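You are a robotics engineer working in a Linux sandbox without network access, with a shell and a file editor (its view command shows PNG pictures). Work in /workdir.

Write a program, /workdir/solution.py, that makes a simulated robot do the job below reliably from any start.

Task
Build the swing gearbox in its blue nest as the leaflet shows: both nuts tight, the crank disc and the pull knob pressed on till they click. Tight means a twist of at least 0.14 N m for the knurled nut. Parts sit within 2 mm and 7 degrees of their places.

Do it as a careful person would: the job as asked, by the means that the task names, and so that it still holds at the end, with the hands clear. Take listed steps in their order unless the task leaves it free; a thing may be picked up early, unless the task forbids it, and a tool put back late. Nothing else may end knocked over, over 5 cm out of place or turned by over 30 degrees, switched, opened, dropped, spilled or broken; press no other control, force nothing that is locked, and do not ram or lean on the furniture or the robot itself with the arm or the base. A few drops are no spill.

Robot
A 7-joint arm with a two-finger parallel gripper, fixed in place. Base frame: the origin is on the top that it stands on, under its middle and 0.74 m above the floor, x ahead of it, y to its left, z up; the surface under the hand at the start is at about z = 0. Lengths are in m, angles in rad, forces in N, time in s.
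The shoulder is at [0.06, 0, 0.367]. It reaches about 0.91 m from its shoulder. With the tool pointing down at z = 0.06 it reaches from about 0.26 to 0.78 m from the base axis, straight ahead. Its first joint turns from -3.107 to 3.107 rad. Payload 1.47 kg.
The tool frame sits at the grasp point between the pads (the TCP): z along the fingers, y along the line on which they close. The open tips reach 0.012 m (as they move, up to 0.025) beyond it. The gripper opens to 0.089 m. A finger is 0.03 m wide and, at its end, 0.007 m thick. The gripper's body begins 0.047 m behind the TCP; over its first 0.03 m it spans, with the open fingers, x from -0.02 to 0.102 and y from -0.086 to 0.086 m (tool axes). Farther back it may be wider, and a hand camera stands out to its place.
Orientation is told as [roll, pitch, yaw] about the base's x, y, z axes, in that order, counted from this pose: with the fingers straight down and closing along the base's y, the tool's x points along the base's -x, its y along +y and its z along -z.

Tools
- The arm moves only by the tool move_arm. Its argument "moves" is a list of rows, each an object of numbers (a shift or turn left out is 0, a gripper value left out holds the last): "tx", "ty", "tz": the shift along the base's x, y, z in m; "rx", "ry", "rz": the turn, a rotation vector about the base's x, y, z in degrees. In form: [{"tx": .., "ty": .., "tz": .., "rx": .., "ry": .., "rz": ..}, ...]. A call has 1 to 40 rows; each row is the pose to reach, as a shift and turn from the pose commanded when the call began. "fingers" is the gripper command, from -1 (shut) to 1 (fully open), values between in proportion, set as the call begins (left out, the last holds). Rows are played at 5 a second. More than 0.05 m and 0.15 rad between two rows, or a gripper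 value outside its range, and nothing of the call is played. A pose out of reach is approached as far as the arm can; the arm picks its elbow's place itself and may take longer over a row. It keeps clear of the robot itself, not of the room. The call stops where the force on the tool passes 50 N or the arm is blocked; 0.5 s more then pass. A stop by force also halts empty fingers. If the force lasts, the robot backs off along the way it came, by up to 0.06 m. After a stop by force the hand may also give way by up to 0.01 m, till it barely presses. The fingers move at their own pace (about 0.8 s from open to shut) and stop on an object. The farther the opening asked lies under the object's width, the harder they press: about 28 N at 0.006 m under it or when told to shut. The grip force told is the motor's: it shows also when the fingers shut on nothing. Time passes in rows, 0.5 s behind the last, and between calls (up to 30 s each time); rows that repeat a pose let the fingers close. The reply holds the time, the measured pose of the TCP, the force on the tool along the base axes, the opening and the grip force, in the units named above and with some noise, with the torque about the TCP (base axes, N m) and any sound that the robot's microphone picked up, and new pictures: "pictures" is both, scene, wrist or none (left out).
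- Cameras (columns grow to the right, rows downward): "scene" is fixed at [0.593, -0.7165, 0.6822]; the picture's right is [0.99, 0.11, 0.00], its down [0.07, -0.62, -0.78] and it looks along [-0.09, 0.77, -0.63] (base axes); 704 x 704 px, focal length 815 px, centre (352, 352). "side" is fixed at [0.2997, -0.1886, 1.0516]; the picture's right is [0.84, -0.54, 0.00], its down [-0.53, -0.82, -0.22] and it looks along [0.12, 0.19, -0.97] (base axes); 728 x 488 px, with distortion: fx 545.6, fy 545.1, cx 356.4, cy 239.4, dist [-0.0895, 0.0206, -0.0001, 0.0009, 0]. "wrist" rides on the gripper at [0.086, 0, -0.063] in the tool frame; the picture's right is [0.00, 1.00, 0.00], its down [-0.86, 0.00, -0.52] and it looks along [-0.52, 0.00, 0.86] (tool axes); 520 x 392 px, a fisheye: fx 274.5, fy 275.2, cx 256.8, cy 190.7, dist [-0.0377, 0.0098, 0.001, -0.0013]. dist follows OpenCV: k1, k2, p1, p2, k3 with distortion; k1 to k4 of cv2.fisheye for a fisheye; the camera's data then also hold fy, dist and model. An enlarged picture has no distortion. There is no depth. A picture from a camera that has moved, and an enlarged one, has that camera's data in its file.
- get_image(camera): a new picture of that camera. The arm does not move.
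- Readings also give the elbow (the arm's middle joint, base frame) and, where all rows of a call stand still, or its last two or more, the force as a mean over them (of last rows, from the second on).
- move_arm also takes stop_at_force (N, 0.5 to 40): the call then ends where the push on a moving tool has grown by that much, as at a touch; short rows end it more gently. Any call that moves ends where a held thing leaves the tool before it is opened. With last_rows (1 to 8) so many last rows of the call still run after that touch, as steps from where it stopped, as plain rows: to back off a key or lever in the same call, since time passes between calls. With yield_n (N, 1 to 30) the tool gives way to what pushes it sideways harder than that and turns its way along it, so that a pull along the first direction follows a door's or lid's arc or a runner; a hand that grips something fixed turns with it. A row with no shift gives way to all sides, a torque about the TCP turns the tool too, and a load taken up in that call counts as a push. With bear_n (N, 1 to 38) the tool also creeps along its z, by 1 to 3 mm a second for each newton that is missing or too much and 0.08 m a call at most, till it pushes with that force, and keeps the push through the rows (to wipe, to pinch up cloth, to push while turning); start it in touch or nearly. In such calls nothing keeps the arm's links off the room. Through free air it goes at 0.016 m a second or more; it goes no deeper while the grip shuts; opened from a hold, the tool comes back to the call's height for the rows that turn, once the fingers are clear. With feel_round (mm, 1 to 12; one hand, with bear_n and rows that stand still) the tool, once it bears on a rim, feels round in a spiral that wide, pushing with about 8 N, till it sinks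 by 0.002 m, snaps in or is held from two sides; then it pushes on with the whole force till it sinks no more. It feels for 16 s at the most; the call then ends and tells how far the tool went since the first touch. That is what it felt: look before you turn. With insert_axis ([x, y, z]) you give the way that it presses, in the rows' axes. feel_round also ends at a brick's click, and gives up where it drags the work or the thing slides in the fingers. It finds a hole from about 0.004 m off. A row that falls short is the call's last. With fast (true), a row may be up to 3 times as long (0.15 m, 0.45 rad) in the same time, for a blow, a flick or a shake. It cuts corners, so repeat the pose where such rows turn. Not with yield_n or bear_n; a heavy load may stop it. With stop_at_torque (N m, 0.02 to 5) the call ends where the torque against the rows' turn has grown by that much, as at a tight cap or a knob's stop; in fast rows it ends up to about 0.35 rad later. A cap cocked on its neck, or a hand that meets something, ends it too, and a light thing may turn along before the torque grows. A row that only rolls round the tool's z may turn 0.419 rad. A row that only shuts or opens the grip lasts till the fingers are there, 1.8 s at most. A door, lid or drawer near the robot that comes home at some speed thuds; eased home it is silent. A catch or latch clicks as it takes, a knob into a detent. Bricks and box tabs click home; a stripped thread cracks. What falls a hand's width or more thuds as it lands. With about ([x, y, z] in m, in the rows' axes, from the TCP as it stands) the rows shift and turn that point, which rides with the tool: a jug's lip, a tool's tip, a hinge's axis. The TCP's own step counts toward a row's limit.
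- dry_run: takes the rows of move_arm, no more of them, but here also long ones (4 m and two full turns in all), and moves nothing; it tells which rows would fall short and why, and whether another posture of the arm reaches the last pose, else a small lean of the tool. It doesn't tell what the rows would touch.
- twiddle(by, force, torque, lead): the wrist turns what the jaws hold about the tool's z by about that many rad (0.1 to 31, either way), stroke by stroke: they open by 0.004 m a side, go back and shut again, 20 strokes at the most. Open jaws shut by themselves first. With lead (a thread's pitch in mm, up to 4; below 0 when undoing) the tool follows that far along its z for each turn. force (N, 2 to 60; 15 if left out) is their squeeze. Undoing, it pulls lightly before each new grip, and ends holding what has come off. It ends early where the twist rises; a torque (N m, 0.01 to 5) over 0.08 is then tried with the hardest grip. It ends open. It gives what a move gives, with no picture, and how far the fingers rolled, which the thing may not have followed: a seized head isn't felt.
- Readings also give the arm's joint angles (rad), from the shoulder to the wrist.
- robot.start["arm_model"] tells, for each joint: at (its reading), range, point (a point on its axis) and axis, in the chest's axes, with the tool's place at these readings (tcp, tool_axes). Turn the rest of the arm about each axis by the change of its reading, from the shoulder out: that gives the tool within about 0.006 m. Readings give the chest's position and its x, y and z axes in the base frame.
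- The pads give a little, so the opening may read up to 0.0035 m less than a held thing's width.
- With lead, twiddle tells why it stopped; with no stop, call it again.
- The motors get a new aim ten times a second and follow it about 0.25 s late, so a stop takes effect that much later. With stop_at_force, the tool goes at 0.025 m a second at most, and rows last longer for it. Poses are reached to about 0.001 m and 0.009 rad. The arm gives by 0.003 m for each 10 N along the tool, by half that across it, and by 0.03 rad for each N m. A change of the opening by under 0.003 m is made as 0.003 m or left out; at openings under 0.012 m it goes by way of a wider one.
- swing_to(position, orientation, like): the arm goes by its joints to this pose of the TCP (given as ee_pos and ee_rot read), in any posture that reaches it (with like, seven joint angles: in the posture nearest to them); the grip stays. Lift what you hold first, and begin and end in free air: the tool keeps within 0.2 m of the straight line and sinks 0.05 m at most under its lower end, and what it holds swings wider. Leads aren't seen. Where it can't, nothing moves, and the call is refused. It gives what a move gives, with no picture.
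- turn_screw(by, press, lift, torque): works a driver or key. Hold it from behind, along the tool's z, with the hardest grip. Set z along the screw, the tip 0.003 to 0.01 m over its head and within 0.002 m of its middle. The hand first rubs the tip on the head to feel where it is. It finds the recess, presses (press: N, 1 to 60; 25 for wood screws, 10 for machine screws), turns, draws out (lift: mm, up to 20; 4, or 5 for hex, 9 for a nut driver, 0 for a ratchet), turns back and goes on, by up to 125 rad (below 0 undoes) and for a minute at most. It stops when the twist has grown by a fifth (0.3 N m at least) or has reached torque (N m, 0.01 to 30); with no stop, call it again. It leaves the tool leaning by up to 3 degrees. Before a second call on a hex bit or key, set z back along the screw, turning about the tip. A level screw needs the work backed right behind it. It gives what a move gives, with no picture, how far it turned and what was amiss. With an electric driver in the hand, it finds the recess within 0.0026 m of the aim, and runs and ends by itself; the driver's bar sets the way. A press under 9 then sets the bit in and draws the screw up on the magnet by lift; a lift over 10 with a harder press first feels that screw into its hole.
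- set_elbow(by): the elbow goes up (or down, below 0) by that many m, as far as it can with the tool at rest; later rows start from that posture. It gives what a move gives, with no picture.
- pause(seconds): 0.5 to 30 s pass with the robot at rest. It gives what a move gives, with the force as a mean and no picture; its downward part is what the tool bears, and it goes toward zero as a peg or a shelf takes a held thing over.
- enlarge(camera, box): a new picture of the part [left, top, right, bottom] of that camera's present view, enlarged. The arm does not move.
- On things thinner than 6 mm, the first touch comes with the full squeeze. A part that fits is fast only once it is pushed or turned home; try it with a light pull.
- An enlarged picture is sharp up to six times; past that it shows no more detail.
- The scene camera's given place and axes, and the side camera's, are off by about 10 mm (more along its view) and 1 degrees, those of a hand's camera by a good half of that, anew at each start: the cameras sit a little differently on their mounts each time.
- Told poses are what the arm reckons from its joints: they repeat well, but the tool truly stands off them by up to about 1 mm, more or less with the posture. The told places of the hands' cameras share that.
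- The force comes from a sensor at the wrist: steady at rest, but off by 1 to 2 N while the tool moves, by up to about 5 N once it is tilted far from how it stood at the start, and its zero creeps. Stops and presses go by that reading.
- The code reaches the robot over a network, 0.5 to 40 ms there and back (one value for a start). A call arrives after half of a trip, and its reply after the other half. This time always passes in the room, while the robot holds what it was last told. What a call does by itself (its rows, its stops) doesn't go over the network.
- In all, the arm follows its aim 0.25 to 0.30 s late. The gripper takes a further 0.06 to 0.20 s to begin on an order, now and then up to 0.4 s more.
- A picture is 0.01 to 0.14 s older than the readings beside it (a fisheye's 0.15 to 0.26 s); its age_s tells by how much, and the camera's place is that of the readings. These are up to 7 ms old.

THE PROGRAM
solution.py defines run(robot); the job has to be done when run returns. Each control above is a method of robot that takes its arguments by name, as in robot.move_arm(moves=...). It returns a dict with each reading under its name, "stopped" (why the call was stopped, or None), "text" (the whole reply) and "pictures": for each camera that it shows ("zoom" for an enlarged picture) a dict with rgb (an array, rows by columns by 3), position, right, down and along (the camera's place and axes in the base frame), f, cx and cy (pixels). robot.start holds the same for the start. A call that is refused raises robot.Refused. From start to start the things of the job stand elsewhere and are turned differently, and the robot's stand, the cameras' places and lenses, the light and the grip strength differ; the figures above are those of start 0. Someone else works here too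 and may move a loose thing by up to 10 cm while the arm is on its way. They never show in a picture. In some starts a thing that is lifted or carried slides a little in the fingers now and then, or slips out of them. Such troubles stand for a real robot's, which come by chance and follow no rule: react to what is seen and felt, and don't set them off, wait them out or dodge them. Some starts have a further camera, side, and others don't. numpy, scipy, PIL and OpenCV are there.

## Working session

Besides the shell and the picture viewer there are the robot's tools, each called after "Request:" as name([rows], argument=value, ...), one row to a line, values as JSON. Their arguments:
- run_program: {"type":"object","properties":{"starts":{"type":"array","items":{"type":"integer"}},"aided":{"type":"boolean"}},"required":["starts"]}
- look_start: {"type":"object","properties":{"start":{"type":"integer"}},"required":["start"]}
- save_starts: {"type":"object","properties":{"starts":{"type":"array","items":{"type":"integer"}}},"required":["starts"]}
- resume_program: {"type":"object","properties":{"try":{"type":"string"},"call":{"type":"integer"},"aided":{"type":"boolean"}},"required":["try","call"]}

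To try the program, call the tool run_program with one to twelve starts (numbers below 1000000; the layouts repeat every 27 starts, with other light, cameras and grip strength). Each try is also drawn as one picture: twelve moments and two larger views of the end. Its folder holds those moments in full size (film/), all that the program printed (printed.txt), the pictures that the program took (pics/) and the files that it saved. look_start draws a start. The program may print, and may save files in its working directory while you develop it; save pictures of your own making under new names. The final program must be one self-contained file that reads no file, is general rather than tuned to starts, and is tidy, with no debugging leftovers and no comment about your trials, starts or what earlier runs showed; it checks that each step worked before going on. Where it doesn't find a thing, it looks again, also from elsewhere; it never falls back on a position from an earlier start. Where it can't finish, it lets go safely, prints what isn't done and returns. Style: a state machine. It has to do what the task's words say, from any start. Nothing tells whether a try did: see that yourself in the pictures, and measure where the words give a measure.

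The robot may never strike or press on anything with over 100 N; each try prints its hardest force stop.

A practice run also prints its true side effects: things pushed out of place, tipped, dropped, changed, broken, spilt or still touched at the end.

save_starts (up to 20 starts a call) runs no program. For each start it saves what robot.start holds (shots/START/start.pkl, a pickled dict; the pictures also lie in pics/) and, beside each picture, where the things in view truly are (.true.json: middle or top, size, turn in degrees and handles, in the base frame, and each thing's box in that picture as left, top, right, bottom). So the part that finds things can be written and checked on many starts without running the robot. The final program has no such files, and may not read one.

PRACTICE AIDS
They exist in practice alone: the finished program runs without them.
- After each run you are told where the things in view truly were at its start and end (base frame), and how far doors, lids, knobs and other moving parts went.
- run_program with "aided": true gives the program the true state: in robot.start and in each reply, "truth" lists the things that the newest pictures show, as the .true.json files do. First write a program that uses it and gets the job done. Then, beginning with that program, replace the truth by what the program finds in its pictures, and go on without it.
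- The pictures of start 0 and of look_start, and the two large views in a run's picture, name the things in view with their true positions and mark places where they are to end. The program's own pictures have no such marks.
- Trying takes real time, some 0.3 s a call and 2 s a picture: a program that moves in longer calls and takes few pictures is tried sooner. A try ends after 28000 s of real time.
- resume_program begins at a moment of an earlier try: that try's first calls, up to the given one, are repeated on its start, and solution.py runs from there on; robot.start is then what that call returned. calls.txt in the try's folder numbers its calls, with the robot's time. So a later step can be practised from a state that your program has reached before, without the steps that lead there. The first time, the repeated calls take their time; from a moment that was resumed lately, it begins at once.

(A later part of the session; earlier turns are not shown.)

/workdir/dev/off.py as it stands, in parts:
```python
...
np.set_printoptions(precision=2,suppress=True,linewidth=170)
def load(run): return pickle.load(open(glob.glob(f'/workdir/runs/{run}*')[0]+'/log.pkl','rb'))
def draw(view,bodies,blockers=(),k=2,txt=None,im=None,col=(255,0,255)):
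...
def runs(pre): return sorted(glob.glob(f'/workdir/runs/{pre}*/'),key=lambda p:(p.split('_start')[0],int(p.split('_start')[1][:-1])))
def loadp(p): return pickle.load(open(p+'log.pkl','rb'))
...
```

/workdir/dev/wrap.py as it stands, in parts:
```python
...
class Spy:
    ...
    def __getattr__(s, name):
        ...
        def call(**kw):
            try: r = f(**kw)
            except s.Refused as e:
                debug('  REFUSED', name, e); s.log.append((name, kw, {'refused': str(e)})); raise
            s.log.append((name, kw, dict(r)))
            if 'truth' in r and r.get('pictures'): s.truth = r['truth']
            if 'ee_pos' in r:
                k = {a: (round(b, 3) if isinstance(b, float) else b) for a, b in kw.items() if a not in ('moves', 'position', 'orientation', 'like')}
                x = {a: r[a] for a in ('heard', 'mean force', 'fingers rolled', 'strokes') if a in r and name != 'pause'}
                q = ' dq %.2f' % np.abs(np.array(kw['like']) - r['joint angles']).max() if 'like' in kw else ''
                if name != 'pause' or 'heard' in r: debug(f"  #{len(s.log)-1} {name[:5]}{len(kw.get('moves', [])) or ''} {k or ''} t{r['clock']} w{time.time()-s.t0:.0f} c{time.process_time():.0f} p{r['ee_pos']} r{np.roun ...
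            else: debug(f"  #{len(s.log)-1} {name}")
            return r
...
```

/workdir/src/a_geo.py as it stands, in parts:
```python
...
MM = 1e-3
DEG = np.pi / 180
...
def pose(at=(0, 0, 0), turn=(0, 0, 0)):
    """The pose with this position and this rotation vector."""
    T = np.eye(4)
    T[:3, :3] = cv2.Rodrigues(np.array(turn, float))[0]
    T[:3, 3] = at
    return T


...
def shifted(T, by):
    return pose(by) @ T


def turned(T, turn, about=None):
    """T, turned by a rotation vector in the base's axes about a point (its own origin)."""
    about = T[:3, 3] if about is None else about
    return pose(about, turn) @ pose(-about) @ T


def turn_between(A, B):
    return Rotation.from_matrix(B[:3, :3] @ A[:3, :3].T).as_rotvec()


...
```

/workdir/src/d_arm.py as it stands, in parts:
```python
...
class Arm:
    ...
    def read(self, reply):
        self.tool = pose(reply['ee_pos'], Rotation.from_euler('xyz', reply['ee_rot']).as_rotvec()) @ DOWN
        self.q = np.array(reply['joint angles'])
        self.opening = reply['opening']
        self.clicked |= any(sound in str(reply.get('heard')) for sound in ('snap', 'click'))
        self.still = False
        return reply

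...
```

```bash
cd /workdir && awk '/STEP pull knob/{f=1} f' runs/012_start3/debug.txt | cut -c1-260 | sed -n '22,62p'
```

```text
STATE carry
  #303 swing  t625.3 w1461 c23 p[0.3883, 0.2971, 0.0992] r[ 0.01 -0.    2.1 ] F[0.3, 0.5, -0.6] o0.0184 g27.6    dq 0.02
  #304 swing  t626.3 w1462 c23 p[0.3098, 0.3017, 0.0884] r[ 0.01 -0.    2.11] F[0.1, 0.6, -0.5] o0.0184 g28.4    dq 0.01
STATE aim
  #306 enlarge
held [(np.float64(0.89), array([-0.5,  0.2, -0. ]), array([-0.1,  0.1, -0.1])), (np.float64(0.89), array([-0.5,  0.2, -0. ]), array([-0.1,  0. , -0.1]))]
  #307 enlarge
sight 0.69 [-0.03  0.09  0.    0.04  0.08  0.12  0.15  0.26  0.01]
STATE insert
  #308 move_1 {'stop_at_force': 3.5} t629.1 w1469 c24 p[0.3094, 0.302, 0.0869] r[ 0.01 -0.    2.11] F[0.3, 0.4, -0.4] o0.0184 g27.8   
  #309 move_1  t629.9 w1470 c24 p[0.3088, 0.3023, 0.0879] r[ 0.01 -0.    2.11] F[-0.1, 0.6, -0.3] o0.0184 g27.8   
  #310 move_1  t630.6 w1471 c24 p[0.3093, 0.3018, 0.0878] r[ 0.01 -0.    2.11] F[0.2, 0.6, -0.7] o0.0184 g28.2   
  #311 move_1  t631.4 w1472 c24 p[0.3103, 0.3016, 0.0869] r[ 0.01 -0.    2.11] F[0.2, 0.7, -0.4] o0.0184 g27.8   
  #312 move_7 {'stop_at_force': 3.5} t633.4 w1480 c24 p[0.3093, 0.3026, 0.0778] r[0.   0.01 2.12] F[0.3, 0.6, -0.3] o0.0184 g27.6  stopped in row 7: the force on the tool changed by as much as was asked; the commanded pose now lies on the ro 
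height 0.4 [-0.2  0.7]
  #313 move_1 {'fingers': -0.407} t634.3 w1482 c24 p[0.309, 0.3016, 0.0778] r[0.   0.01 2.12] F[0.4, 0.4, -0.2] o0.0263 g0.0 {'mean force': [0.18, 0.54, -0.36]}  
  #314 move_1  t635.1 w1483 c24 p[0.3088, 0.3017, 0.0798] r[0.   0.01 2.12] F[0.2, 0.4, -0.6] o0.0263 g0.0   
STATE check
  #316 enlarge
sight 0.68 [ 0.24 -0.12 -0.11 -0.18  0.07  0.13  0.04 -0.2   0.12]
check 0.84 [-0.2  0.7  1. ] 0.5 False
STATE press
  #317 move_1 {'fingers': -1.0} t637.5 w1489 c24 p[0.3088, 0.3017, 0.0797] r[0.   0.01 2.12] F[0.1, 0.6, -0.3] o0.0184 g28.1 {'mean force': [0.13, 0.48, -0.4]}  
  #318 move_1  t638.2 w1493 c24 p[0.3089, 0.3019, 0.0999] r[0.   0.01 2.12] F[0.1, 0.5, -0.3] o0.0184 g28.3   
  #319 move_1  t639.0 w1494 c24 p[0.3094, 0.3019, 0.102] r[-0.   -0.    2.11] F[-0.1, 0.6, -0.5] o0.0184 g28.1   
  #320 move_10 {'stop_at_force': 3.5} t641.6 w1500 c24 p[0.3097, 0.3019, 0.083] r[-0.   -0.    2.11] F[0.2, 0.6, -0.7] o0.0184 g28.3   
  #321 move_10 {'bear_n': 12, 'insert_axis': [0, 0, -1]} t644.1 w1514 c24 p[0.3098, 0.3027, 0.0784] r[ 0.   -0.    2.11] F[-2.0, -2.0, 10.0] o0.0184 g27.9 {'heard': 'snap', 'mean force': [-2.44, -2.52, 10.61]}  
  #322 move_2  t645.2 w1521 c24 p[0.3092, 0.3011, 0.1184] r[0.   0.   2.11] F[0.0, 0.8, -2.9] o0.0184 g27.8   
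STATE check
  #324 enlarge
sight 0.23 [ 0.31 -0.02  0.12 -0.05  0.08  0.07  0.06 -0.67 -0.56]
TROUBLE the nest was not seen well
STATE recover
  #325 move_1 {'fingers': -0.407} t647.5 w1533 c24 p[0.3092, 0.3013, 0.1184] r[0.   0.   2.11] F[0.2, 0.2, -0.6] o0.0263 g0.0 {'mean force': [0.08, 0.39, -1.26]}  
STATE find
STATE look_round
  #326 swing  t648.8 w1535 c25 p[0.3232, 0.2785, 0.2464] r[-0.01  0.    2.1 ] F[0.2, 0.3, -0.3] o0.0263 g0.1    dq 0.03
  #328 get_image
STATE find
STATE look_round
  #329 move_3  t651.1 w1539 c25 p[0.3405, 0.2767, 0.2465] r[0.01 0.   1.74] F[0.2, 0.2, -0.8] o0.0263 g0.1   
```

```bash
cd /workdir && cat > dev/shots.py <<'E'
# usage: shots.py run call call ...   -> view/s.png
import sys,pickle,glob,cv2,numpy as np
p=glob.glob(f'/workdir/runs/{sys.argv[1]}')[0]
L=pickle.load(open(p+'/log.pkl','rb'))
P={i:next(iter(r['pictures'].values()))['rgb'] for i,(n,k,r) in enumerate(L) if r.get('pictures') and i}
ids=[]
for a in sys.argv[2:]:
    if '-' in a: lo,hi=map(int,a.split('-')); ids+=[i for i in P if lo<=i<=hi]
    else: ids.append(min(P,key=lambda i:abs(i-int(a))))
S=500 if len(ids)<=6 else 380; C=3 if len(ids)<=6 else 4
ims=[]
for i in ids:
    im=P[i][:,:,::-1]; k=S/max(im.shape[:2]); im=cv2.resize(im,None,fx=k,fy=k,interpolation=cv2.INTER_AREA); t=np.zeros((S,S,3),np.uint8); t[:im.shape[0],:im.shape[1]]=im[:S,:S]
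    cv2.putText(t,str(i),(5,22),0,0.7,(0,0,255),2); ims.append(t)
C=min(C,len(ims))
while len(ims)%C: ims.append(0*ims[0])
cv2.imwrite('/workdir/view/s.png',np.vstack([np.hstack(ims[i:i+C]) for i in range(0,len(ims),C)])); print(ids)
E
grep -n 'enlarge' runs/012_start3/debug.txt | tail -12 | tr '\n' ' '
```

```text
370:  #269 enlarge 372:  #270 enlarge 392:  #286 enlarge 399:  #289 enlarge 405:  #293 enlarge 421:  #306 enlarge 423:  #307 enlarge 435:  #316 enlarge 446:  #324 enlarge 473:  #343 enlarge 511:  #368 enlarge 549:  #393 enlarge 
```

```bash
cd /workdir && cat > dev/t_small.py <<'E'
from dev.off import *
for p in runs('012')[:1]:
    L=loadp(p); last=None; n=0
    for i,(name,k,r) in enumerate(L):
        if 'ee_pos' not in r: continue
        if name=='move_arm' and last is not None and not r['stopped'] and 'bear_n' not in k:
            m=k['moves'][-1]; c=np.array([m['tx'],m['ty'],m['tz']])/MM; d=(np.array(r['ee_pos'])-last['ee_pos'])/MM
            cr=np.array([m['rx'],m['ry'],m['rz']]); R=lambda r:Rotation.from_euler('xyz',r['ee_rot']); dr=(R(r)*R(last).inv()).as_rotvec()/DEG
            if np.linalg.norm(c)>0 and 20<i<130: print(i,len(k['moves']),'S' if 'stop_at_force' in k else ' ',c.round(1),cr.round(1),'err',(d-c).round(1),(dr-cr).round(1),np.round((np.array(r['joint angles'])-last['joint angles'])*1e3).astype(int))
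        elif name=='pause' and 20<i<130: print(i,'pause',((np.array(r['ee_pos'])-last['ee_pos'])/MM).round(1))
        last=r
E
python -m dev.t_small
```

```text
21 1   [0.1 0.3 0.5] [-0.  -0.3 -0.2] err [0.2 0.6 0.6] [ 0.  -0.2  0.2] [ -3  -7   4   9   5 -12  -3]
22 1   [-0.2 -0.6 -0.6] [-0.   0.2 -0.2] err [-0.4 -0.3 -0.6] [ 0.   0.3 -0.3] [ 5  7 -5 -9 -3 12 10]
23 9 S [  0.4   0.3 -42.1] [-0.  -0.3  0.3] err [-0.4 -0.2  0.1] [-0.  -0.1  0.2] [  -9  124    6  -22    2 -107  -10]
24 1   [ 0.4  0.2 -0.1] [ 0.   0.1 -0.2] err [0.4 0.1 0.4] [-0.  -0.1  0.2] [ 2  0  0 -4  0  2  2]
25 1   [-0.4 -0.1 -0.4] [ 0.   0.1 -0.2] err [-0.5 -0.   0.2] [-0.  -0.1 -0.3] [ 2  0 -1  4  1 -3  5]
26 1   [ 0.5  0.  -0.2] [0.  0.1 0.3] err [ 0.5  0.2 -0.7] [0.  0.3 0.1] [  3   5  -4 -11  -3  12  -2]
28 4 S [ 0.   0.  44.9] [0. 0. 0.] err [-0.3 -0.1 -0.7] [0. 0. 0.] [   0 -131    0   33    0   99    0]
31 pause [ 0.  -0.1 -0.1]
34 1   [0.  0.9 1.1] [-0.   0.1  0.3] err [-0.4  0.3 -0.3] [ 0.  -0.1  0.3] [ 2 -3  1  0 -2  3 -5]
35 1   [ 0.4 -0.3  0.3] [-0.   0.1 -0.3] err [ 1.  -0.8 -0.5] [-0.1  0.4 -0.3] [ -2   3  -1 -10   3  16   3]
36 1   [-1.   0.8  0.5] [ 0.1 -0.4  0.3] err [-0.3  0.1  0.5] [ 0.  -0.1  0.2] [  2  -7   1  10  -3 -12  -3]
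37 5 S [  0.3  -0.1 -20.6] [-0.   0.1 -0.2] err [-0.2  0.2  0.1] [ 0.  -0.1  0.2] [ -2  82   0 -12   3 -70  -2]
38 1   [ 0.2 -0.2 -0.1] [-0.   0.1 -0.2] err [-0.3  0.2  0.1] [ 0.  -0.1 -0.3] [ 4 -1  0  0  2  0  7]
39 1   [ 0.3 -0.2 -0.1] [-0.   0.1  0.3] err [0.8 0.3 0. ] [ 0.1 -0.   0.1] [-4  3  0 -4 -2  2 -7]
40 1   [-0.8 -0.3 -0. ] [-0.1  0.  -0.1] err [-0.2  0.1 -0.1] [ 0.1 -0.   0.1] [ 2 -2  0  4  0 -2  0]
43 3   [ 0.   0.  28.8] [0. 0. 0.] err [-0.8  0.   0.7] [-0.1 -0.1  0. ] [   4 -118   -5   23   -2   94    1]
44 pause [ 0.1  0.1 -0.3]
47 pause [1.  0.1 0.2]
51 pause [-0.1 -0.2 -0.1]
53 1   [-0.3 -0.  -0.3] [ 0.  -0.2  0.2] err [0.2 0.1 0.3] [-0.  -0.2  0.3] [ 23   0 -20   4 -26  -5  19]
54 1   [-0.2 -0.1 -0.3] [ 0.   0.2 -0.3] err [-0.   0.1 -0.7] [-0.   0.2 -0.2] [-25   5  22  -4  26   0 -19]
55 1   [ 0.  -0.1  0.7] [ 0.  -0.2  0.2] err [ 0.2 -0.1  0.2] [ 0.  -0.2 -0.2] [ 26  -5 -24   4 -25   0  26]
56 8 S [ -0.1   0.2 -38.9] [-0.   0.2  0.2] err [-0.4  0.3 -0.4] [-0.  -0.2  0.3] [   4  181   -4  -41   -1 -144   -5]
57 1   [ 0.4 -0.3  0.4] [ 0.   0.2 -0.3] err [0.6 0.2 0.4] [-0.   0.2 -0.2] [-32  -5  23   0   3   9  -5]
58 1   [-0.6 -0.2 -0.4] [ 0.  -0.2  0.2] err [-0.3 -0.9  0.5] [-0.   0.2  0.3] [ 2  0  0  4 -2 -3 -6]
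59 1   [ 0.3  0.9 -0.5] [ 0.  -0.2 -0.3] err [-0.5  0.1 -0.5] [ 0.  -0.3 -0.3] [ 32   5 -23  -4   4  -6  16]
61 4 S [ 0.   0.  45.3] [0. 0. 0.] err [ 0.3  0.3 -0.1] [0. 0. 0.] [   0 -207    0   42    3  166   -4]
63 pause [-0.2  0.2 -0.3]
66 1   [ 0.2  0.1 -0.6] [-0.1  0.2 -0.5] err [-0.2 -0.1  0.6] [ 0.1 -0.2 -0. ] [ 2  0 -2  0  2  0  7]
67 1   [ 0.2  0.1 -0.6] [-0.1  0.2  0. ] err [-0.1  0.  -0.7] [-0.   0.3 -0.1] [ 2  7 -2 -9 -2 11  2]
68 1   [ 0.1 -0.   0.7] [ 0.  -0.3  0.1] err [1.  0.1 0.3] [ 0.1 -0.2 -0. ] [ -2  -4   2   6   2 -11  -2]
69 5 S [ -1.   -0.1 -22.9] [-0.1  0.2  0. ] err [-0.4  0.5 -0.4] [ 0.1 -0.2 -0. ] [  0  73   4  -6  12 -66  -9]
70 1   [ 0.4 -0.5  0.4] [-0.1  0.2  0. ] err [0.  0.4 0.8] [-0.5  0.2 -0. ] [ 17   0 -16  -8 -14  17  18]
71 1   [-0.  -0.4 -0.8] [ 0.5 -0.2  0. ] err [ 0.  -0.9 -0.8] [-0.   0.3 -0.1] [-19   4  14  -2  14  -5 -20]
72 1   [-0.   0.9  0.8] [ 0.  -0.3  0.1] err [-0.2  0.4  0.2] [ 0.1 -0.2  0. ] [  2  -5   0   9   2 -12   0]
75 3   [ 0.   0.  35.9] [0. 0. 0.] err [-1.2 -0.7 -0.5] [ 0.  -0.1 -0. ] [  19 -121  -23   24   -7   94    5]
76 pause [0.1 0.  0. ]
79 pause [-0.3 -0.4  0. ]
82 pause [0.  0.1 0.7]
84 1   [ 0.1  0.1 -0.2] [ 0.2 -0.1 -0.2] err [-0.1 -0.1  0.1] [-0.2  0.1 -0.3] [ 1  0 -3  0  2  0  7]
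85 1   [ 0.1  0.1 -0.1] [ 0.2 -0.1  0.3] err [-0.1 -0.   0.1] [0.3 0.1 0.2] [-12   0  10   0   7   0 -19]
86 1   [ 0.1  0.  -0.1] [-0.3 -0.1 -0.2] err [-0.1 -0.2  0.1] [0.3 0.1 0.2] [0 0 0 0 0 0 0]
87 7 S [  0.    0.2 -34. ] [-0.3 -0.1 -0.2] err [ 0.8 -0.3 -0.8] [-0.2 -0.4 -0.3] [ 12  93  -8 -19   2 -79  12]
88 1   [-0.8  0.3  0.8] [0.2 0.4 0.3] err [-1.   0.6  0.1] [-0.2  0.2  0.2] [ 2 -2  0 -3 -2 14 -5]
89 1   [ 1.  -0.6 -0.1] [ 0.2 -0.2 -0.2] err [ 0.4  0.4 -0.2] [ 0.4 -0.3 -0.3] [-12   0   8   3  11 -14  -7]
90 1   [-0.4 -0.4  0.2] [-0.4  0.3  0.3] err [ 0.2 -0.6 -0.2] [-0.2  0.2  0.2] [  9   2  -8  -5 -11  14   3]
92 4 S [ 0.   0.  44.9] [0. 0. 0.] err [-0.6  0.1 -1. ] [0. 0. 0.] [  10 -115  -11   28    2   89   -2]
95 pause [ 0.3  0.1 -0.1]
98 1   [ 0.2  0.4 -1.8] [-0.   0.   0.6] err [-0.5 -0.7 -0.4] [ 0.  -0.   0.4] [ -2   8   2  -2  -2  -5 -16]
99 1   [0.5 0.7 0.4] [-0.   0.  -0.4] err [0.3 0.7 0.4] [ 0.  -0.  -0.1] [ 4  0 -2 -3  2  3 11]
100 1   [-0.3 -0.7 -0.4] [-0.   0.   0.1] err [ 0.2 -0.4 -0.8] [ 0.   0.1 -0.1] [-2  4  0  0  0 -3 -4]
101 5 S [ -0.2   0.4 -22.2] [-0.  -0.1  0.1] err [0.  0.5 0.1] [-0.  -0.   0.3] [  5  77  -3  -9  -4 -67  -1]
102 1   [-0.  -0.5 -0.1] [ 0.   0.  -0.3] err [ 0.2 -0.5  0.2] [-0.  -0.  -0.1] [-2 -2 -2  0  2  0  3]
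103 1   [-0.2  0.5 -0.2] [0.  0.  0.1] err [-0.1  0.9  0. ] [-0.1 -0.  -0.1] [ 5  2  0  0  0 -1  4]
104 1   [ 0.1 -0.9 -0. ] [0.1 0.  0.1] err [-0.2 -0.3 -0.1] [-0.  -0.  -0.1] [-3  0  0  0  2  0 -4]
107 3   [ 0.   0.  30.7] [0. 0. 0.] err [-0.3  0.   0.2] [-0.  -0.1  0. ] [   0 -110    1   21    7   87   -5]
108 pause [ 0.2  0.  -0.2]
111 pause [0.1 0.  0. ]
114 pause [-0.5  0.4  0.6]
116 1   [0.2 0.5 0. ] [ 0.  -0.   0.1] err [-0.2  0.8 -0. ] [-0.   0.  -0.1] [ 4  0  0 -4  0  0  1]
117 1   [ 0.2 -0.8  0. ] [ 0.  -0.   0.1] err [-0.2 -0.5 -0. ] [-0.   0.  -0.1] [-4  0  0  4  0  0 -1]
118 1   [0.2 0.5 0. ] [ 0.  -0.   0.1] err [ 0.9  0.  -0.1] [ 0.  -0.   0.4] [-1  1  1 -4 -2  0 -9]
119 6 S [ -0.9   0.  -25.7] [-0.   0.  -0.4] err [-0.7  0.6 -0.8] [ 0.  -0.  -0.1] [  8  89  -3 -16   7 -73   7]
120 1   [ 0.7 -0.6  0.8] [-0.   0.   0.1] err [ 0.6 -0.3  0.1] [ 0.  -0.  -0.1] [-3 -3  0  0  0  3 -5]
121 1   [-0.6  0.3 -0.1] [-0.   0.   0.1] err [-0.5 -0.5  0.1] [ 0.  -0.  -0.1] [ 2 -2  0  2  2 -1  1]
122 1   [ 0.5  0.5 -0.1] [-0.   0.   0.1] err [0.3 0.5 0.1] [ 0.  -0.  -0.1] [ 0  4  0 -5  0  3  2]
124 4 S [ 0.   0.  44.5] [0. 0. 0.] err [-0.2 -0.9  0.1] [0. 0. 0.] [   8 -152   -9   30    1  122   -3]
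127 pause [0.  0.9 0.5]
```

```bash
cd /workdir && cat > dev/t_small2.py <<'E'
from dev.off import *
for p in runs('012')[1:2]:
    L=loadp(p); C=None
    for i,(name,k,r) in enumerate(L):
        if 'ee_pos' not in r: continue
        M=pose(r['ee_pos'],Rotation.from_euler('xyz',r['ee_rot']).as_rotvec())
        if name=='swing_to': C=pose(k['position'],Rotation.from_euler('xyz',k['orientation']).as_rotvec())
        elif name=='move_arm' and C is not None:
            m=k['moves'][-1]; C=shifted(turned(C,np.array([m['rx'],m['ry'],m['rz']])*DEG),[m['tx'],m['ty'],m['tz']])
            if r['stopped'] or 'bear_n' in k: print(i,r['stopped']); C=None
        elif name!='pause': C=None
        if C is not None and 28<i<110: print(i,name[:5],len(k.get('moves',[])),((M[:3,3]-C[:3,3])/MM).round(1),(turn_between(C,M)/DEG).round(2))
E
python -m dev.t_small2
```

```text
29 move_ 4 [-0.3 -0.4 -0.2] [-0.01 -0.04 -0.08]
30 swing 0 [ 0.1  0.3 -0.3] [-0.28  0.04  0.  ]
31 pause 0 [-0.2  0.3 -0.3] [-0.17  0.02 -0.  ]
34 move_ 1 [0.3 0.6 0.2] [ 0.12 -0.15  0.07]
35 move_ 1 [0.1 0.1 0.2] [0.17 0.22 0.02]
36 move_ 1 [0.6 0.1 0.1] [ 0.04 -0.08 -0.02]
37 move_ 4 [-0.3  0.2  0.1] [ 0.22 -0.13  0.05]
38 move_ 1 [-0.1  0.3  0.1] [-0.26  0.06  0.01]
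39 move_ 1 [ 0.2  0.5 -0. ] [-0.02  0.01  0.07]
40 move_ 1 [ 0.6  0.5 -0.2] [ 0.22 -0.04  0.14]
41 stopped in row 8: the force on the tool changed by as much as was asked; the commanded pose now lies on the row's line, as far along as the tool got
46 swing 0 [-0.5 -1.  -0.3] [ 0.    0.   -0.03]
47 pause 0 [-0.2 -0.6 -0.3] [ 0.    0.   -0.03]
49 move_ 1 [-0.1 -0.6 -0.4] [ 0.    0.   -0.03]
50 swing 0 [0.3 0.4 0.1] [-0.11  0.01 -0.06]
51 pause 0 [0.2 0.4 0.2] [-0.03 -0.07 -0.17]
53 move_ 1 [0.  0.1 0.4] [-0.15 -0.15 -0.35]
54 move_ 1 [-0.2 -0.1 -0.1] [ 0.09 -0.04  0.11]
55 move_ 1 [-0.3  0.2  0.3] [-0.04 -0.12 -0.07]
56 move_ 8 [-0.7  0.3  0.3] [-0.17 -0.2  -0.24]
57 move_ 1 [ 0.3 -0.2 -0. ] [ 0.07 -0.09  0.1 ]
58 move_ 1 [0.1 0.7 0.5] [-0.02 -0.13  0.04]
59 move_ 1 [0.3 0.4 0. ] [-0.1  -0.18 -0.13]
60 move_ 1 [0.2 0.5 0. ] [-0.1  -0.18 -0.13]
61 move_ 4 [ 0.4 -0.6 -0. ] [-0.1  -0.18 -0.13]
62 swing 0 [-0.7 -0.1 -0.2] [-0.16 -0.11  0.13]
63 swing 0 [-1.1  0.2  0. ] [ 0.12 -0.03  0.01]
64 pause 0 [-1.1  0.3  0. ] [ 0.12 -0.03  0.13]
67 move_ 1 [-0.1 -0.2 -0.3] [ 0.02  0.16 -0.03]
68 move_ 1 [-0.1  0.4  0.3] [ 0.11 -0.14 -0.08]
69 move_ 1 [-0.3 -0.5 -0.4] [ 0.01  0.05 -0.12]
70 move_ 5 [ 0.2  0.1 -0.3] [-0.03 -0.06 -0.16]
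71 move_ 1 [-0.2  0.2 -0.6] [-0.01 -0.26 -0.21]
72 move_ 1 [-0.5  0.3 -0.9] [-0.17  0.02  0.27]
73 move_ 1 [ 0.6  0.1 -0.1] [-0.16 -0.05  0.22]
74 stopped in row 6: the force on the tool changed by as much as was asked; the commanded pose now lies on the row's line, as far along as the tool got
80 swing 0 [-1.1  0.6 -0.2] [-0.24 -0.33  0.03]
81 pause 0 [-0.5 -0.2 -0.2] [ 0.08 -0.22 -0.03]
83 swing 0 [ 0.2 -0.   0.3] [-0.18  0.06 -0.26]
84 pause 0 [-0.1 -0.3  0.5] [-0.14 -0.06 -0.2 ]
86 move_ 1 [-0.2 -0.3  0.5] [ 0.13 -0.05  0.22]
87 move_ 1 [-0.2 -0.5  0.5] [-0.03 -0.29  0.02]
88 move_ 1 [-0.2 -0.2  0.5] [-0.    0.15 -0.01]
89 move_ 7 [-0.4 -0.1 -0.2] [ 0.16  0.23 -0.1 ]
90 move_ 1 [ 0.1 -0.2 -0.1] [-0.06 -0.   -0.14]
91 move_ 1 [-1.3 -0.3 -0.1] [ 0.15  0.01 -0.23]
92 move_ 1 [-0.9 -0.3  0. ] [-0.06 -0.16  0.2 ]
93 move_ 1 [-1.  -0.4 -0.1] [-0.06 -0.16  0.2 ]
94 move_ 4 [-0.5 -0.6 -0.4] [-0.06 -0.16  0.2 ]
95 swing 0 [ 0.1 -1.   0.2] [ 0.16  0.11 -0.24]
96 pause 0 [-0.1 -0.   0.1] [-0.08 -0.06 -0.01]
99 move_ 1 [-0.6  0.2 -0.2] [-0.1  -0.25 -0.11]
100 move_ 1 [-0.4 -0.5 -0.4] [-0.11 -0.44 -0.32]
101 move_ 1 [ 0.1  0.3 -0.1] [ 0.08  0.02 -0.02]
102 move_ 5 [-0.1  0.1 -0.2] [ 0.11 -0.15 -0.01]
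103 move_ 1 [-0.3 -0.2 -0.2] [ 0.14 -0.32  0.01]
104 move_ 1 [ 0.4  0.5 -0.2] [0.02 0.   0.02]
105 move_ 1 [-0.1  0.2 -0.5] [ 0.06 -0.04  0.03]
106 stopped in row 11: the force on the tool changed by as much as was asked; the commanded pose now lies on the row's line, as far along as the tool got
137 stopped in row 4: the force on the tool changed by as much as was asked; the commanded pose now lies on the row's line, as far along as the tool got
172 stopped in row 10: the force on the tool changed by as much as was asked; the commanded pose now lies on the row's line, as far along as the tool got
205 stopped in row 5: the force on the tool changed by as much as was asked; the commanded pose now lies on the row's line, as far along as the tool got
239 stopped in row 4: the force on the tool changed by as much as was asked; the commanded pose now lies on the row's line, as far along as the tool got
281 stopped in row 5: the force on the tool changed by as much as was asked; the commanded pose now lies on the row's line, as far along as the tool got
```

```bash
cd /workdir && grep -h 'twidd\|feel_round' runs/012_start*/debug.txt | cut -c1-330; grep -h '^height\|^check' runs/012_start[01]/debug.txt | tr '\n' ';'; echo; grep -A12 -B8 'TROUBLE the knurled' runs/012_start0/debug.txt | cut -c1-200
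```

```text
  #202 twidd {'by': 20, 'force': 15, 'torque': 0.19, 'lead': 0.8} t279.3 w576 c18 p[0.4219, 0.0178, 0.0708] r[0.   0.01 0.96] F[-0.2, -0.2, 0.6] o0.026 g0.0 {'mean force': [-0.35, -0.06, 0.74], 'fingers rolled': 20.001, 'strokes': 7}  
  #206 twidd {'by': 20, 'force': 15, 'torque': 0.19, 'lead': 0.8} t341.9 w774 c18 p[0.4213, 0.0193, 0.0695] r[-0.    0.01 -0.45] F[-0.2, -0.1, 0.7] o0.0253 g0.0 {'mean force': [-0.1, -0.02, 0.87], 'fingers rolled': 17.104, 'strokes': 6}  
  #210 twidd {'by': 20, 'force': 15, 'torque': 0.19, 'lead': 0.8} t366.5 w842 c18 p[0.4231, 0.0184, 0.0695] r[0.   0.01 2.54] F[-0.2, 0.1, 1.4] o0.0253 g0.1 {'mean force': [-0.18, 0.07, 1.25], 'fingers rolled': 0.925, 'strokes': 2} the twist at the wrist rose to the torque asked for 
  #252 twidd {'by': 20, 'force': 15, 'torque': 0.19, 'lead': 0.8} t471.9 w1116 c24 p[0.4917, 0.0145, 0.0716] r[ 0.02  0.   -0.32] F[-0.4, -0.2, 1.0] o0.0248 g0.0 {'mean force': [-0.38, 0.02, 0.93], 'fingers rolled': 19.548, 'strokes': 7}  
  #256 twidd {'by': 20, 'force': 15, 'torque': 0.19, 'lead': 0.8} t533.3 w1308 c24 p[0.4921, 0.0146, 0.0695] r[ 0.01 -0.01 -0.33] F[-0.1, -0.1, 0.6] o0.0248 g0.1 {'mean force': [-0.15, 0.07, 0.63], 'fingers rolled': 15.708, 'strokes': 6}  
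  #260 twidd {'by': 20, 'force': 15, 'torque': 0.19, 'lead': 0.8} t560.0 w1392 c24 p[0.4918, 0.0157, 0.0696] r[-0.01 -0.01  0.91] F[-0.1, 0.0, 1.1] o0.0253 g0.1 {'mean force': [-0.03, 0.1, 1.02], 'fingers rolled': 2.531, 'strokes': 3} the twist at the wrist rose to the torque asked for 
  #139 move_3 {'bear_n': 8, 'feel_round': 3, 'insert_axis': [0, 0, -1]} t158.6 w269 c15 p[0.332, 0.2589, 0.0605] r[-0.02 -0.04  2.87] F[-0.3, 0.0, 0.9] o0.0089 g28.3 {'mean force': [-0.78, -0.78, 4.46]} stopped in row 3: it sank and bears again, or is held from two sides; the commanded pose is now the measured o 
  #206 twidd {'by': 20, 'force': 15, 'torque': 0.19, 'lead': 0.8} t287.4 w584 c19 p[0.3437, 0.2361, 0.0728] r[-0.01 -0.01  0.21] F[0.1, 0.5, -0.5] o0.0251 g0.0 {'mean force': [0.36, 0.58, -0.27], 'fingers rolled': 19.199, 'strokes': 7}  
  #209 twidd {'by': 20, 'force': 15, 'torque': 0.19, 'lead': 0.8} t365.7 w826 c19 p[0.3448, 0.2354, 0.0706] r[-0.01 -0.02  1.12] F[0.1, 0.4, -0.1] o0.0248 g0.0 {'mean force': [0.1, 0.12, -0.08], 'fingers rolled': 18.221, 'strokes': 8} the twist at the wrist rose to the torque asked for 
  #241 move_3 {'bear_n': 8, 'feel_round': 3, 'insert_axis': [0, 0, -1]} t407.6 w935 c21 p[0.4054, 0.2694, 0.07] r[ 0.01  0.01 -2.54] F[-1.4, -0.9, 0.4] o0.0157 g28.0 {'mean force': [-1.22, -2.04, 7.23]} stopped in row 3: it sank and bears again, or is held from two sides; the commanded pose is now the measured o 
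  #242 twidd {'by': 20, 'force': 15, 'torque': 0.19, 'lead': 0.8} t469.2 w1131 c21 p[0.4059, 0.2698, 0.0676] r[-0.01 -0.    0.24] F[0.1, 0.2, -0.3] o0.0248 g0.1 {'mean force': [0.08, 0.15, -0.38], 'fingers rolled': 19.199, 'strokes': 7}  
  #246 twidd {'by': 20, 'force': 15, 'torque': 0.19, 'lead': 0.8} t550.0 w1422 c21 p[0.4052, 0.2704, 0.0644] r[-0.    0.01  0.81] F[0.2, 0.2, -0.4] o0.0248 g0.0 {'mean force': [0.56, 0.01, -0.27], 'fingers rolled': 18.274, 'strokes': 8}  
  #250 twidd {'by': 20, 'force': 15, 'torque': 0.19, 'lead': 0.8} t575.2 w1606 c21 p[0.4053, 0.2704, 0.0641] r[0.01 0.   3.06] F[0.6, 0.2, -0.1] o0.0248 g0.0 {'mean force': [0.26, 0.45, -0.17], 'fingers rolled': 1.85, 'strokes': 3} the twist at the wrist rose to the torque asked for 
  #105 move_3 {'bear_n': 8, 'feel_round': 3, 'insert_axis': [0, 0, -1]} t124.5 w201 c11 p[0.3615, 0.301, 0.044] r[ 0.    0.   -2.97] F[-0.1, -0.3, 0.4] o0.0115 g27.8 {'mean force': [-2.13, -1.57, 6.01]} stopped in row 3: it sank and bears again, or is held from two sides; the commanded pose is now the measured o 
  #139 move_3 {'bear_n': 8, 'feel_round': 3, 'insert_axis': [0, 0, -1]} t176.1 w318 c13 p[0.3302, 0.3124, 0.0493] r[0.05 0.01 2.1 ] F[1.7, 2.8, 5.2] o0.0119 g28.0 {'mean force': [-0.22, -0.44, 7.05]}  
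  #174 move_3 {'bear_n': 8, 'feel_round': 3, 'insert_axis': [0, 0, -1]} t215.8 w394 c16 p[0.3106, 0.3022, 0.0591] r[ 0.   -0.04  2.97] F[-0.5, 0.0, 0.6] o0.0086 g28.1 {'mean force': [-0.71, -0.87, 3.5]} stopped in row 3: it sank and bears again, or is held from two sides; the commanded pose is now the measured o 
  #240 twidd {'by': 20, 'force': 15, 'torque': 0.19, 'lead': 0.8} t343.4 w693 c20 p[0.3259, 0.2794, 0.0712] r[0.01 0.   0.52] F[0.2, 0.1, -0.3] o0.0259 g0.0 {'mean force': [0.14, 0.01, -0.22], 'fingers rolled': 19.024, 'strokes': 7}  
  #244 twidd {'by': 20, 'force': 15, 'torque': 0.19, 'lead': 0.8} t415.3 w906 c20 p[0.3257, 0.2792, 0.0699] r[-0.   -0.01  0.5 ] F[-0.2, 0.4, 0.0] o0.0259 g0.1 {'mean force': [-0.42, 0.54, -0.19], 'fingers rolled': 18.85, 'strokes': 7}  
  #248 twidd {'by': 20, 'force': 15, 'torque': 0.19, 'lead': 0.8} t437.1 w967 c20 p[0.3256, 0.2797, 0.0697] r[-0.    0.01 -2.95] F[0.0, 0.2, -0.2] o0.0252 g0.1 {'mean force': [0.12, 0.3, -0.08], 'fingers rolled': 0.017, 'strokes': 2} the twist at the wrist rose to the torque asked for 
  #279 twidd {'by': 20, 'force': 15, 'torque': 0.19, 'lead': 0.8} t525.4 w1190 c22 p[0.3829, 0.3212, 0.0725] r[-0.03 -0.01  0.52] F[0.1, 0.5, -0.2] o0.0256 g0.1 {'mean force': [-0.02, 0.31, -0.2], 'fingers rolled': 19.024, 'strokes': 7}  
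  #283 twidd {'by': 20, 'force': 15, 'torque': 0.19, 'lead': 0.8} t604.7 w1433 c22 p[0.3821, 0.3203, 0.071] r[-0.01  0.01  1.48] F[0.0, 0.4, -0.5] o0.0259 g0.1 {'mean force': [0.21, 0.48, -0.48], 'fingers rolled': 18.204, 'strokes': 8} the twist at the wrist rose to the torque asked for 
height -1.1 [-0.1 -0.3];check 0.7 [-0.2 -0.1 -1.3] 2.0 False;height -0.2 [0.2 0.5];check 0.61 [ 0.8  0.2 -1.1] 0.3 False;height 0.1 [ 0. -0.];check 0.65 [ 0.2  0.3 -1.4] 0.5 False;height 0.4 [0.6 0.1];check 0.48 [-0.  -0.4 -0.4] 1.3 False;height -0.2 [0.3 0. ];check 0.8 [ 0.2 -0.   0.3] 0.3 False;height 0.6 [-0.1  0.3];check 0.9 [-0. -0. -0.] 1.9 True;height 0.9 [0.2 0.2];check 0.89 [ 0.1  0.1 -0.2] 1.1 True;height -0.0 [0.5 0.2];check 0.86 [0.4 0.5 0.9] 0.2 False;check 0.2 [ 0.3 -0.4 -2.5] 1.7 True;height 0.5 [-0.3 -0.5];check 0.6 [ 0.  -0.1 -1.3] 0.5 False;height -0.8 [0.2 0.2];check 0.63 [-0.3  0.6 -1.1] 1.1 False;height -0.3 [0.1 0.3];check 0.63 [ 0.1  0.8 -1.5] 0.4 False;height 14.7 [0.  0.4];height 1.0 [-0.3 -0.3];check 0.6 [-0.2  0.  -0.3] 1.1 False;height -0.2 [0.2 0.1];check 0.81 [0.1 0.4 0.3] 0.1 False;height -0.2 [-0.4 -0.2];check 0.9 [-0.1 -0.3  0.2] 0.6 True;height 2.4 [0.2 0.3];height -3.5 [-0.8 -2.7];check 0.85 [0.2 0.2 0. ] 1.3 True;height 0.1 [-0.4  0.7];check 0.83 [-0.3  1.1  0.9] 0.7 False;
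  #214 swing  t370.9 w849 c19 p[0.6917, -0.1436, 0.1328] r[-0.   -0.    2.79] F[-0.2, 0.2, 1.2] o0.0253 g0.0    dq 0.01
  #216 enlarge
identify knurled nut [[0.83, 0.94], [0.87, 0.94]] 2 0.83 0.94 [ 0.757 -0.169  0.006] 0
STATE approach
  #217 swing  t374.0 w854 c20 p[0.7537, -0.1675, 0.0705] r[0.   0.04 2.82] F[-0.4, -0.1, 1.0] o0.0253 g0.1    dq 0.01
grip 0.0167 3 0.52 1.04 [-0.235  1.205 -0.002  0.906 -0.003  0.981  0.091]
  #219 enlarge
identify knurled nut [[0.42, 0.0], [0.43, 0.0], [0.17, 0.0]] 21 0.42 0.0 [ 0.757 -0.169  0.006] 0
TROUBLE the knurled nut is no longer where it was
STATE recover
  #220 move_1 {'fingers': -0.252} t378.7 w862 c22 p[0.7539, -0.1673, 0.0708] r[0.   0.05 2.82] F[-0.3, -0.2, 1.3] o0.0333 g0.0 {'mean force': [-0.26, -0.12, 1.26]}  
STATE find
STATE look_round
  #221 swing  t380.7 w864 c23 p[0.7273, -0.1569, 0.2602] r[0.   0.   2.79] F[0.1, -0.2, 1.2] o0.0333 g0.1    dq 0.01
  #223 get_image
STATE find
  #224 swing  t384.2 w869 c23 p[0.6727, -0.0871, 0.13] r[-0.    0.    2.44] F[-0.2, 0.0, 1.3] o0.0333 g0.0    dq 0.01
  #226 enlarge
identify knurled nut [[0.79, 0.94], [0.89, 0.95]] 2 0.79 0.94 [ 0.708 -0.118  0.006] 0
STATE approach
  #227 move_1 {'fingers': -0.422} t386.8 w872 c23 p[0.6734, -0.0868, 0.1299] r[-0.    0.    2.44] F[0.0, -0.1, 1.3] o0.026 g0.2 {'mean force': [-0.13, -0.1, 1.34]}  
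```

```bash
cd /workdir && cat > dev/t_tr.py <<'E'
from dev.off import *
import re
for p in runs('012')[:1]:
    L=loadp(p); T=open(p+'debug.txt').read().split('\n')
    ids=[int(T[i-2].split()[0][1:]) for i,l in enumerate(T) if l.startswith('check')]
    print(ids)
    for i in ids[3:8:2]+ids[7:8]: print(i,[(t['name'],t['centre'],t.get('size')) for t in L[i][2]['truth']])
E
python -m dev.t_tr; python dev/shots.py 012_start3 $(grep -B2 '^check' runs/012_start3/debug.txt | grep -o '#[0-9]*' | tr -d '#' | head -6)
```

```text
[45, 77, 109, 141, 173, 213, 263, 295, 304]
141 [('crank gear', [0.464, 0.013, 0.031], [0.037, 0.037, 0.034]), ('idler gear', [0.443, 0.03, 0.024], [0.035, 0.035, 0.019]), ('worm gear', [0.423, 0.046, 0.032], [0.027, 0.027, 0.036]), ('steel worm', [0.408, 0.057, 0.028], [0.009, 0.042, 0.009]), ('gearbox cover', [0.619, -0.117, 0.014], [0.116, 0.058, 0.027]), ('knurled nut', [0.6, -0.188, 0.006], [0.017, 0.017, 0.012]), ('knurled nut', [0.758, -0.168, 0.006], [0.017, 0.017, 0.012]), ('crank disc', [0.452, -0.078, 0.009], [0.025, 0.025, 0.018]), ('pull knob', [0.516, -0.295, 0.01], [0.019, 0.019, 0.02]), ('gearbox plate', [0.443, 0.03, 0.028], [0.116, 0.058, 0.039]), ('gearbox leaflet', [0.584, 0.261, 0.133], [0.42, 0.193, 0.265])]
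213 [('crank gear', [0.464, 0.014, 0.031], [0.037, 0.037, 0.034]), ('idler gear', [0.443, 0.03, 0.024], [0.035, 0.035, 0.019]), ('worm gear', [0.423, 0.046, 0.032], [0.027, 0.027, 0.036]), ('steel worm', [0.408, 0.057, 0.028], [0.009, 0.042, 0.009]), ('gearbox cover', [0.443, 0.03, 0.027], [0.116, 0.058, 0.027]), ('knurled nut', [0.423, 0.019, 0.045], [0.017, 0.017, 0.012]), ('knurled nut', [0.758, -0.168, 0.006], [0.017, 0.017, 0.012]), ('crank disc', [0.452, -0.078, 0.009], [0.025, 0.025, 0.018]), ('pull knob', [0.516, -0.295, 0.01], [0.019, 0.019, 0.02]), ('gearbox plate', [0.443, 0.03, 0.028], [0.116, 0.058, 0.039]), ('gearbox leaflet', [0.584, 0.261, 0.133], [0.42, 0.193, 0.265])]
295 [('crank gear', [0.463, 0.014, 0.031], [0.037, 0.037, 0.034]), ('idler gear', [0.443, 0.03, 0.024], [0.035, 0.035, 0.019]), ('worm gear', [0.422, 0.046, 0.032], [0.027, 0.027, 0.036]), ('steel worm', [0.408, 0.057, 0.028], [0.009, 0.042, 0.009]), ('gearbox cover', [0.443, 0.03, 0.027], [0.116, 0.058, 0.027]), ('knurled nut', [0.423, 0.019, 0.045], [0.017, 0.017, 0.012]), ('knurled nut', [0.492, 0.016, 0.045], [0.017, 0.017, 0.012]), ('crank disc', [0.452, -0.078, 0.009], [0.025, 0.025, 0.018]), ('pull knob', [0.423, 0.046, 0.053], [0.019, 0.019, 0.02]), ('gearbox plate', [0.443, 0.03, 0.028], [0.116, 0.058, 0.039]), ('gearbox leaflet', [0.584, 0.261, 0.133], [0.42, 0.193, 0.265])]
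295 [('crank gear', [0.463, 0.014, 0.031], [0.037, 0.037, 0.034]), ('idler gear', [0.443, 0.03, 0.024], [0.035, 0.035, 0.019]), ('worm gear', [0.422, 0.046, 0.032], [0.027, 0.027, 0.036]), ('steel worm', [0.408, 0.057, 0.028], [0.009, 0.042, 0.009]), ('gearbox cover', [0.443, 0.03, 0.027], [0.116, 0.058, 0.027]), ('knurled nut', [0.423, 0.019, 0.045], [0.017, 0.017, 0.012]), ('knurled nut', [0.492, 0.016, 0.045], [0.017, 0.017, 0.012]), ('crank disc', [0.452, -0.078, 0.009], [0.025, 0.025, 0.018]), ('pull knob', [0.423, 0.046, 0.053], [0.019, 0.019, 0.02]), ('gearbox plate', [0.443, 0.03, 0.028], [0.116, 0.058, 0.039]), ('gearbox leaflet', [0.584, 0.261, 0.133], [0.42, 0.193, 0.265])]
[77, 109, 144, 178, 210, 251]
```

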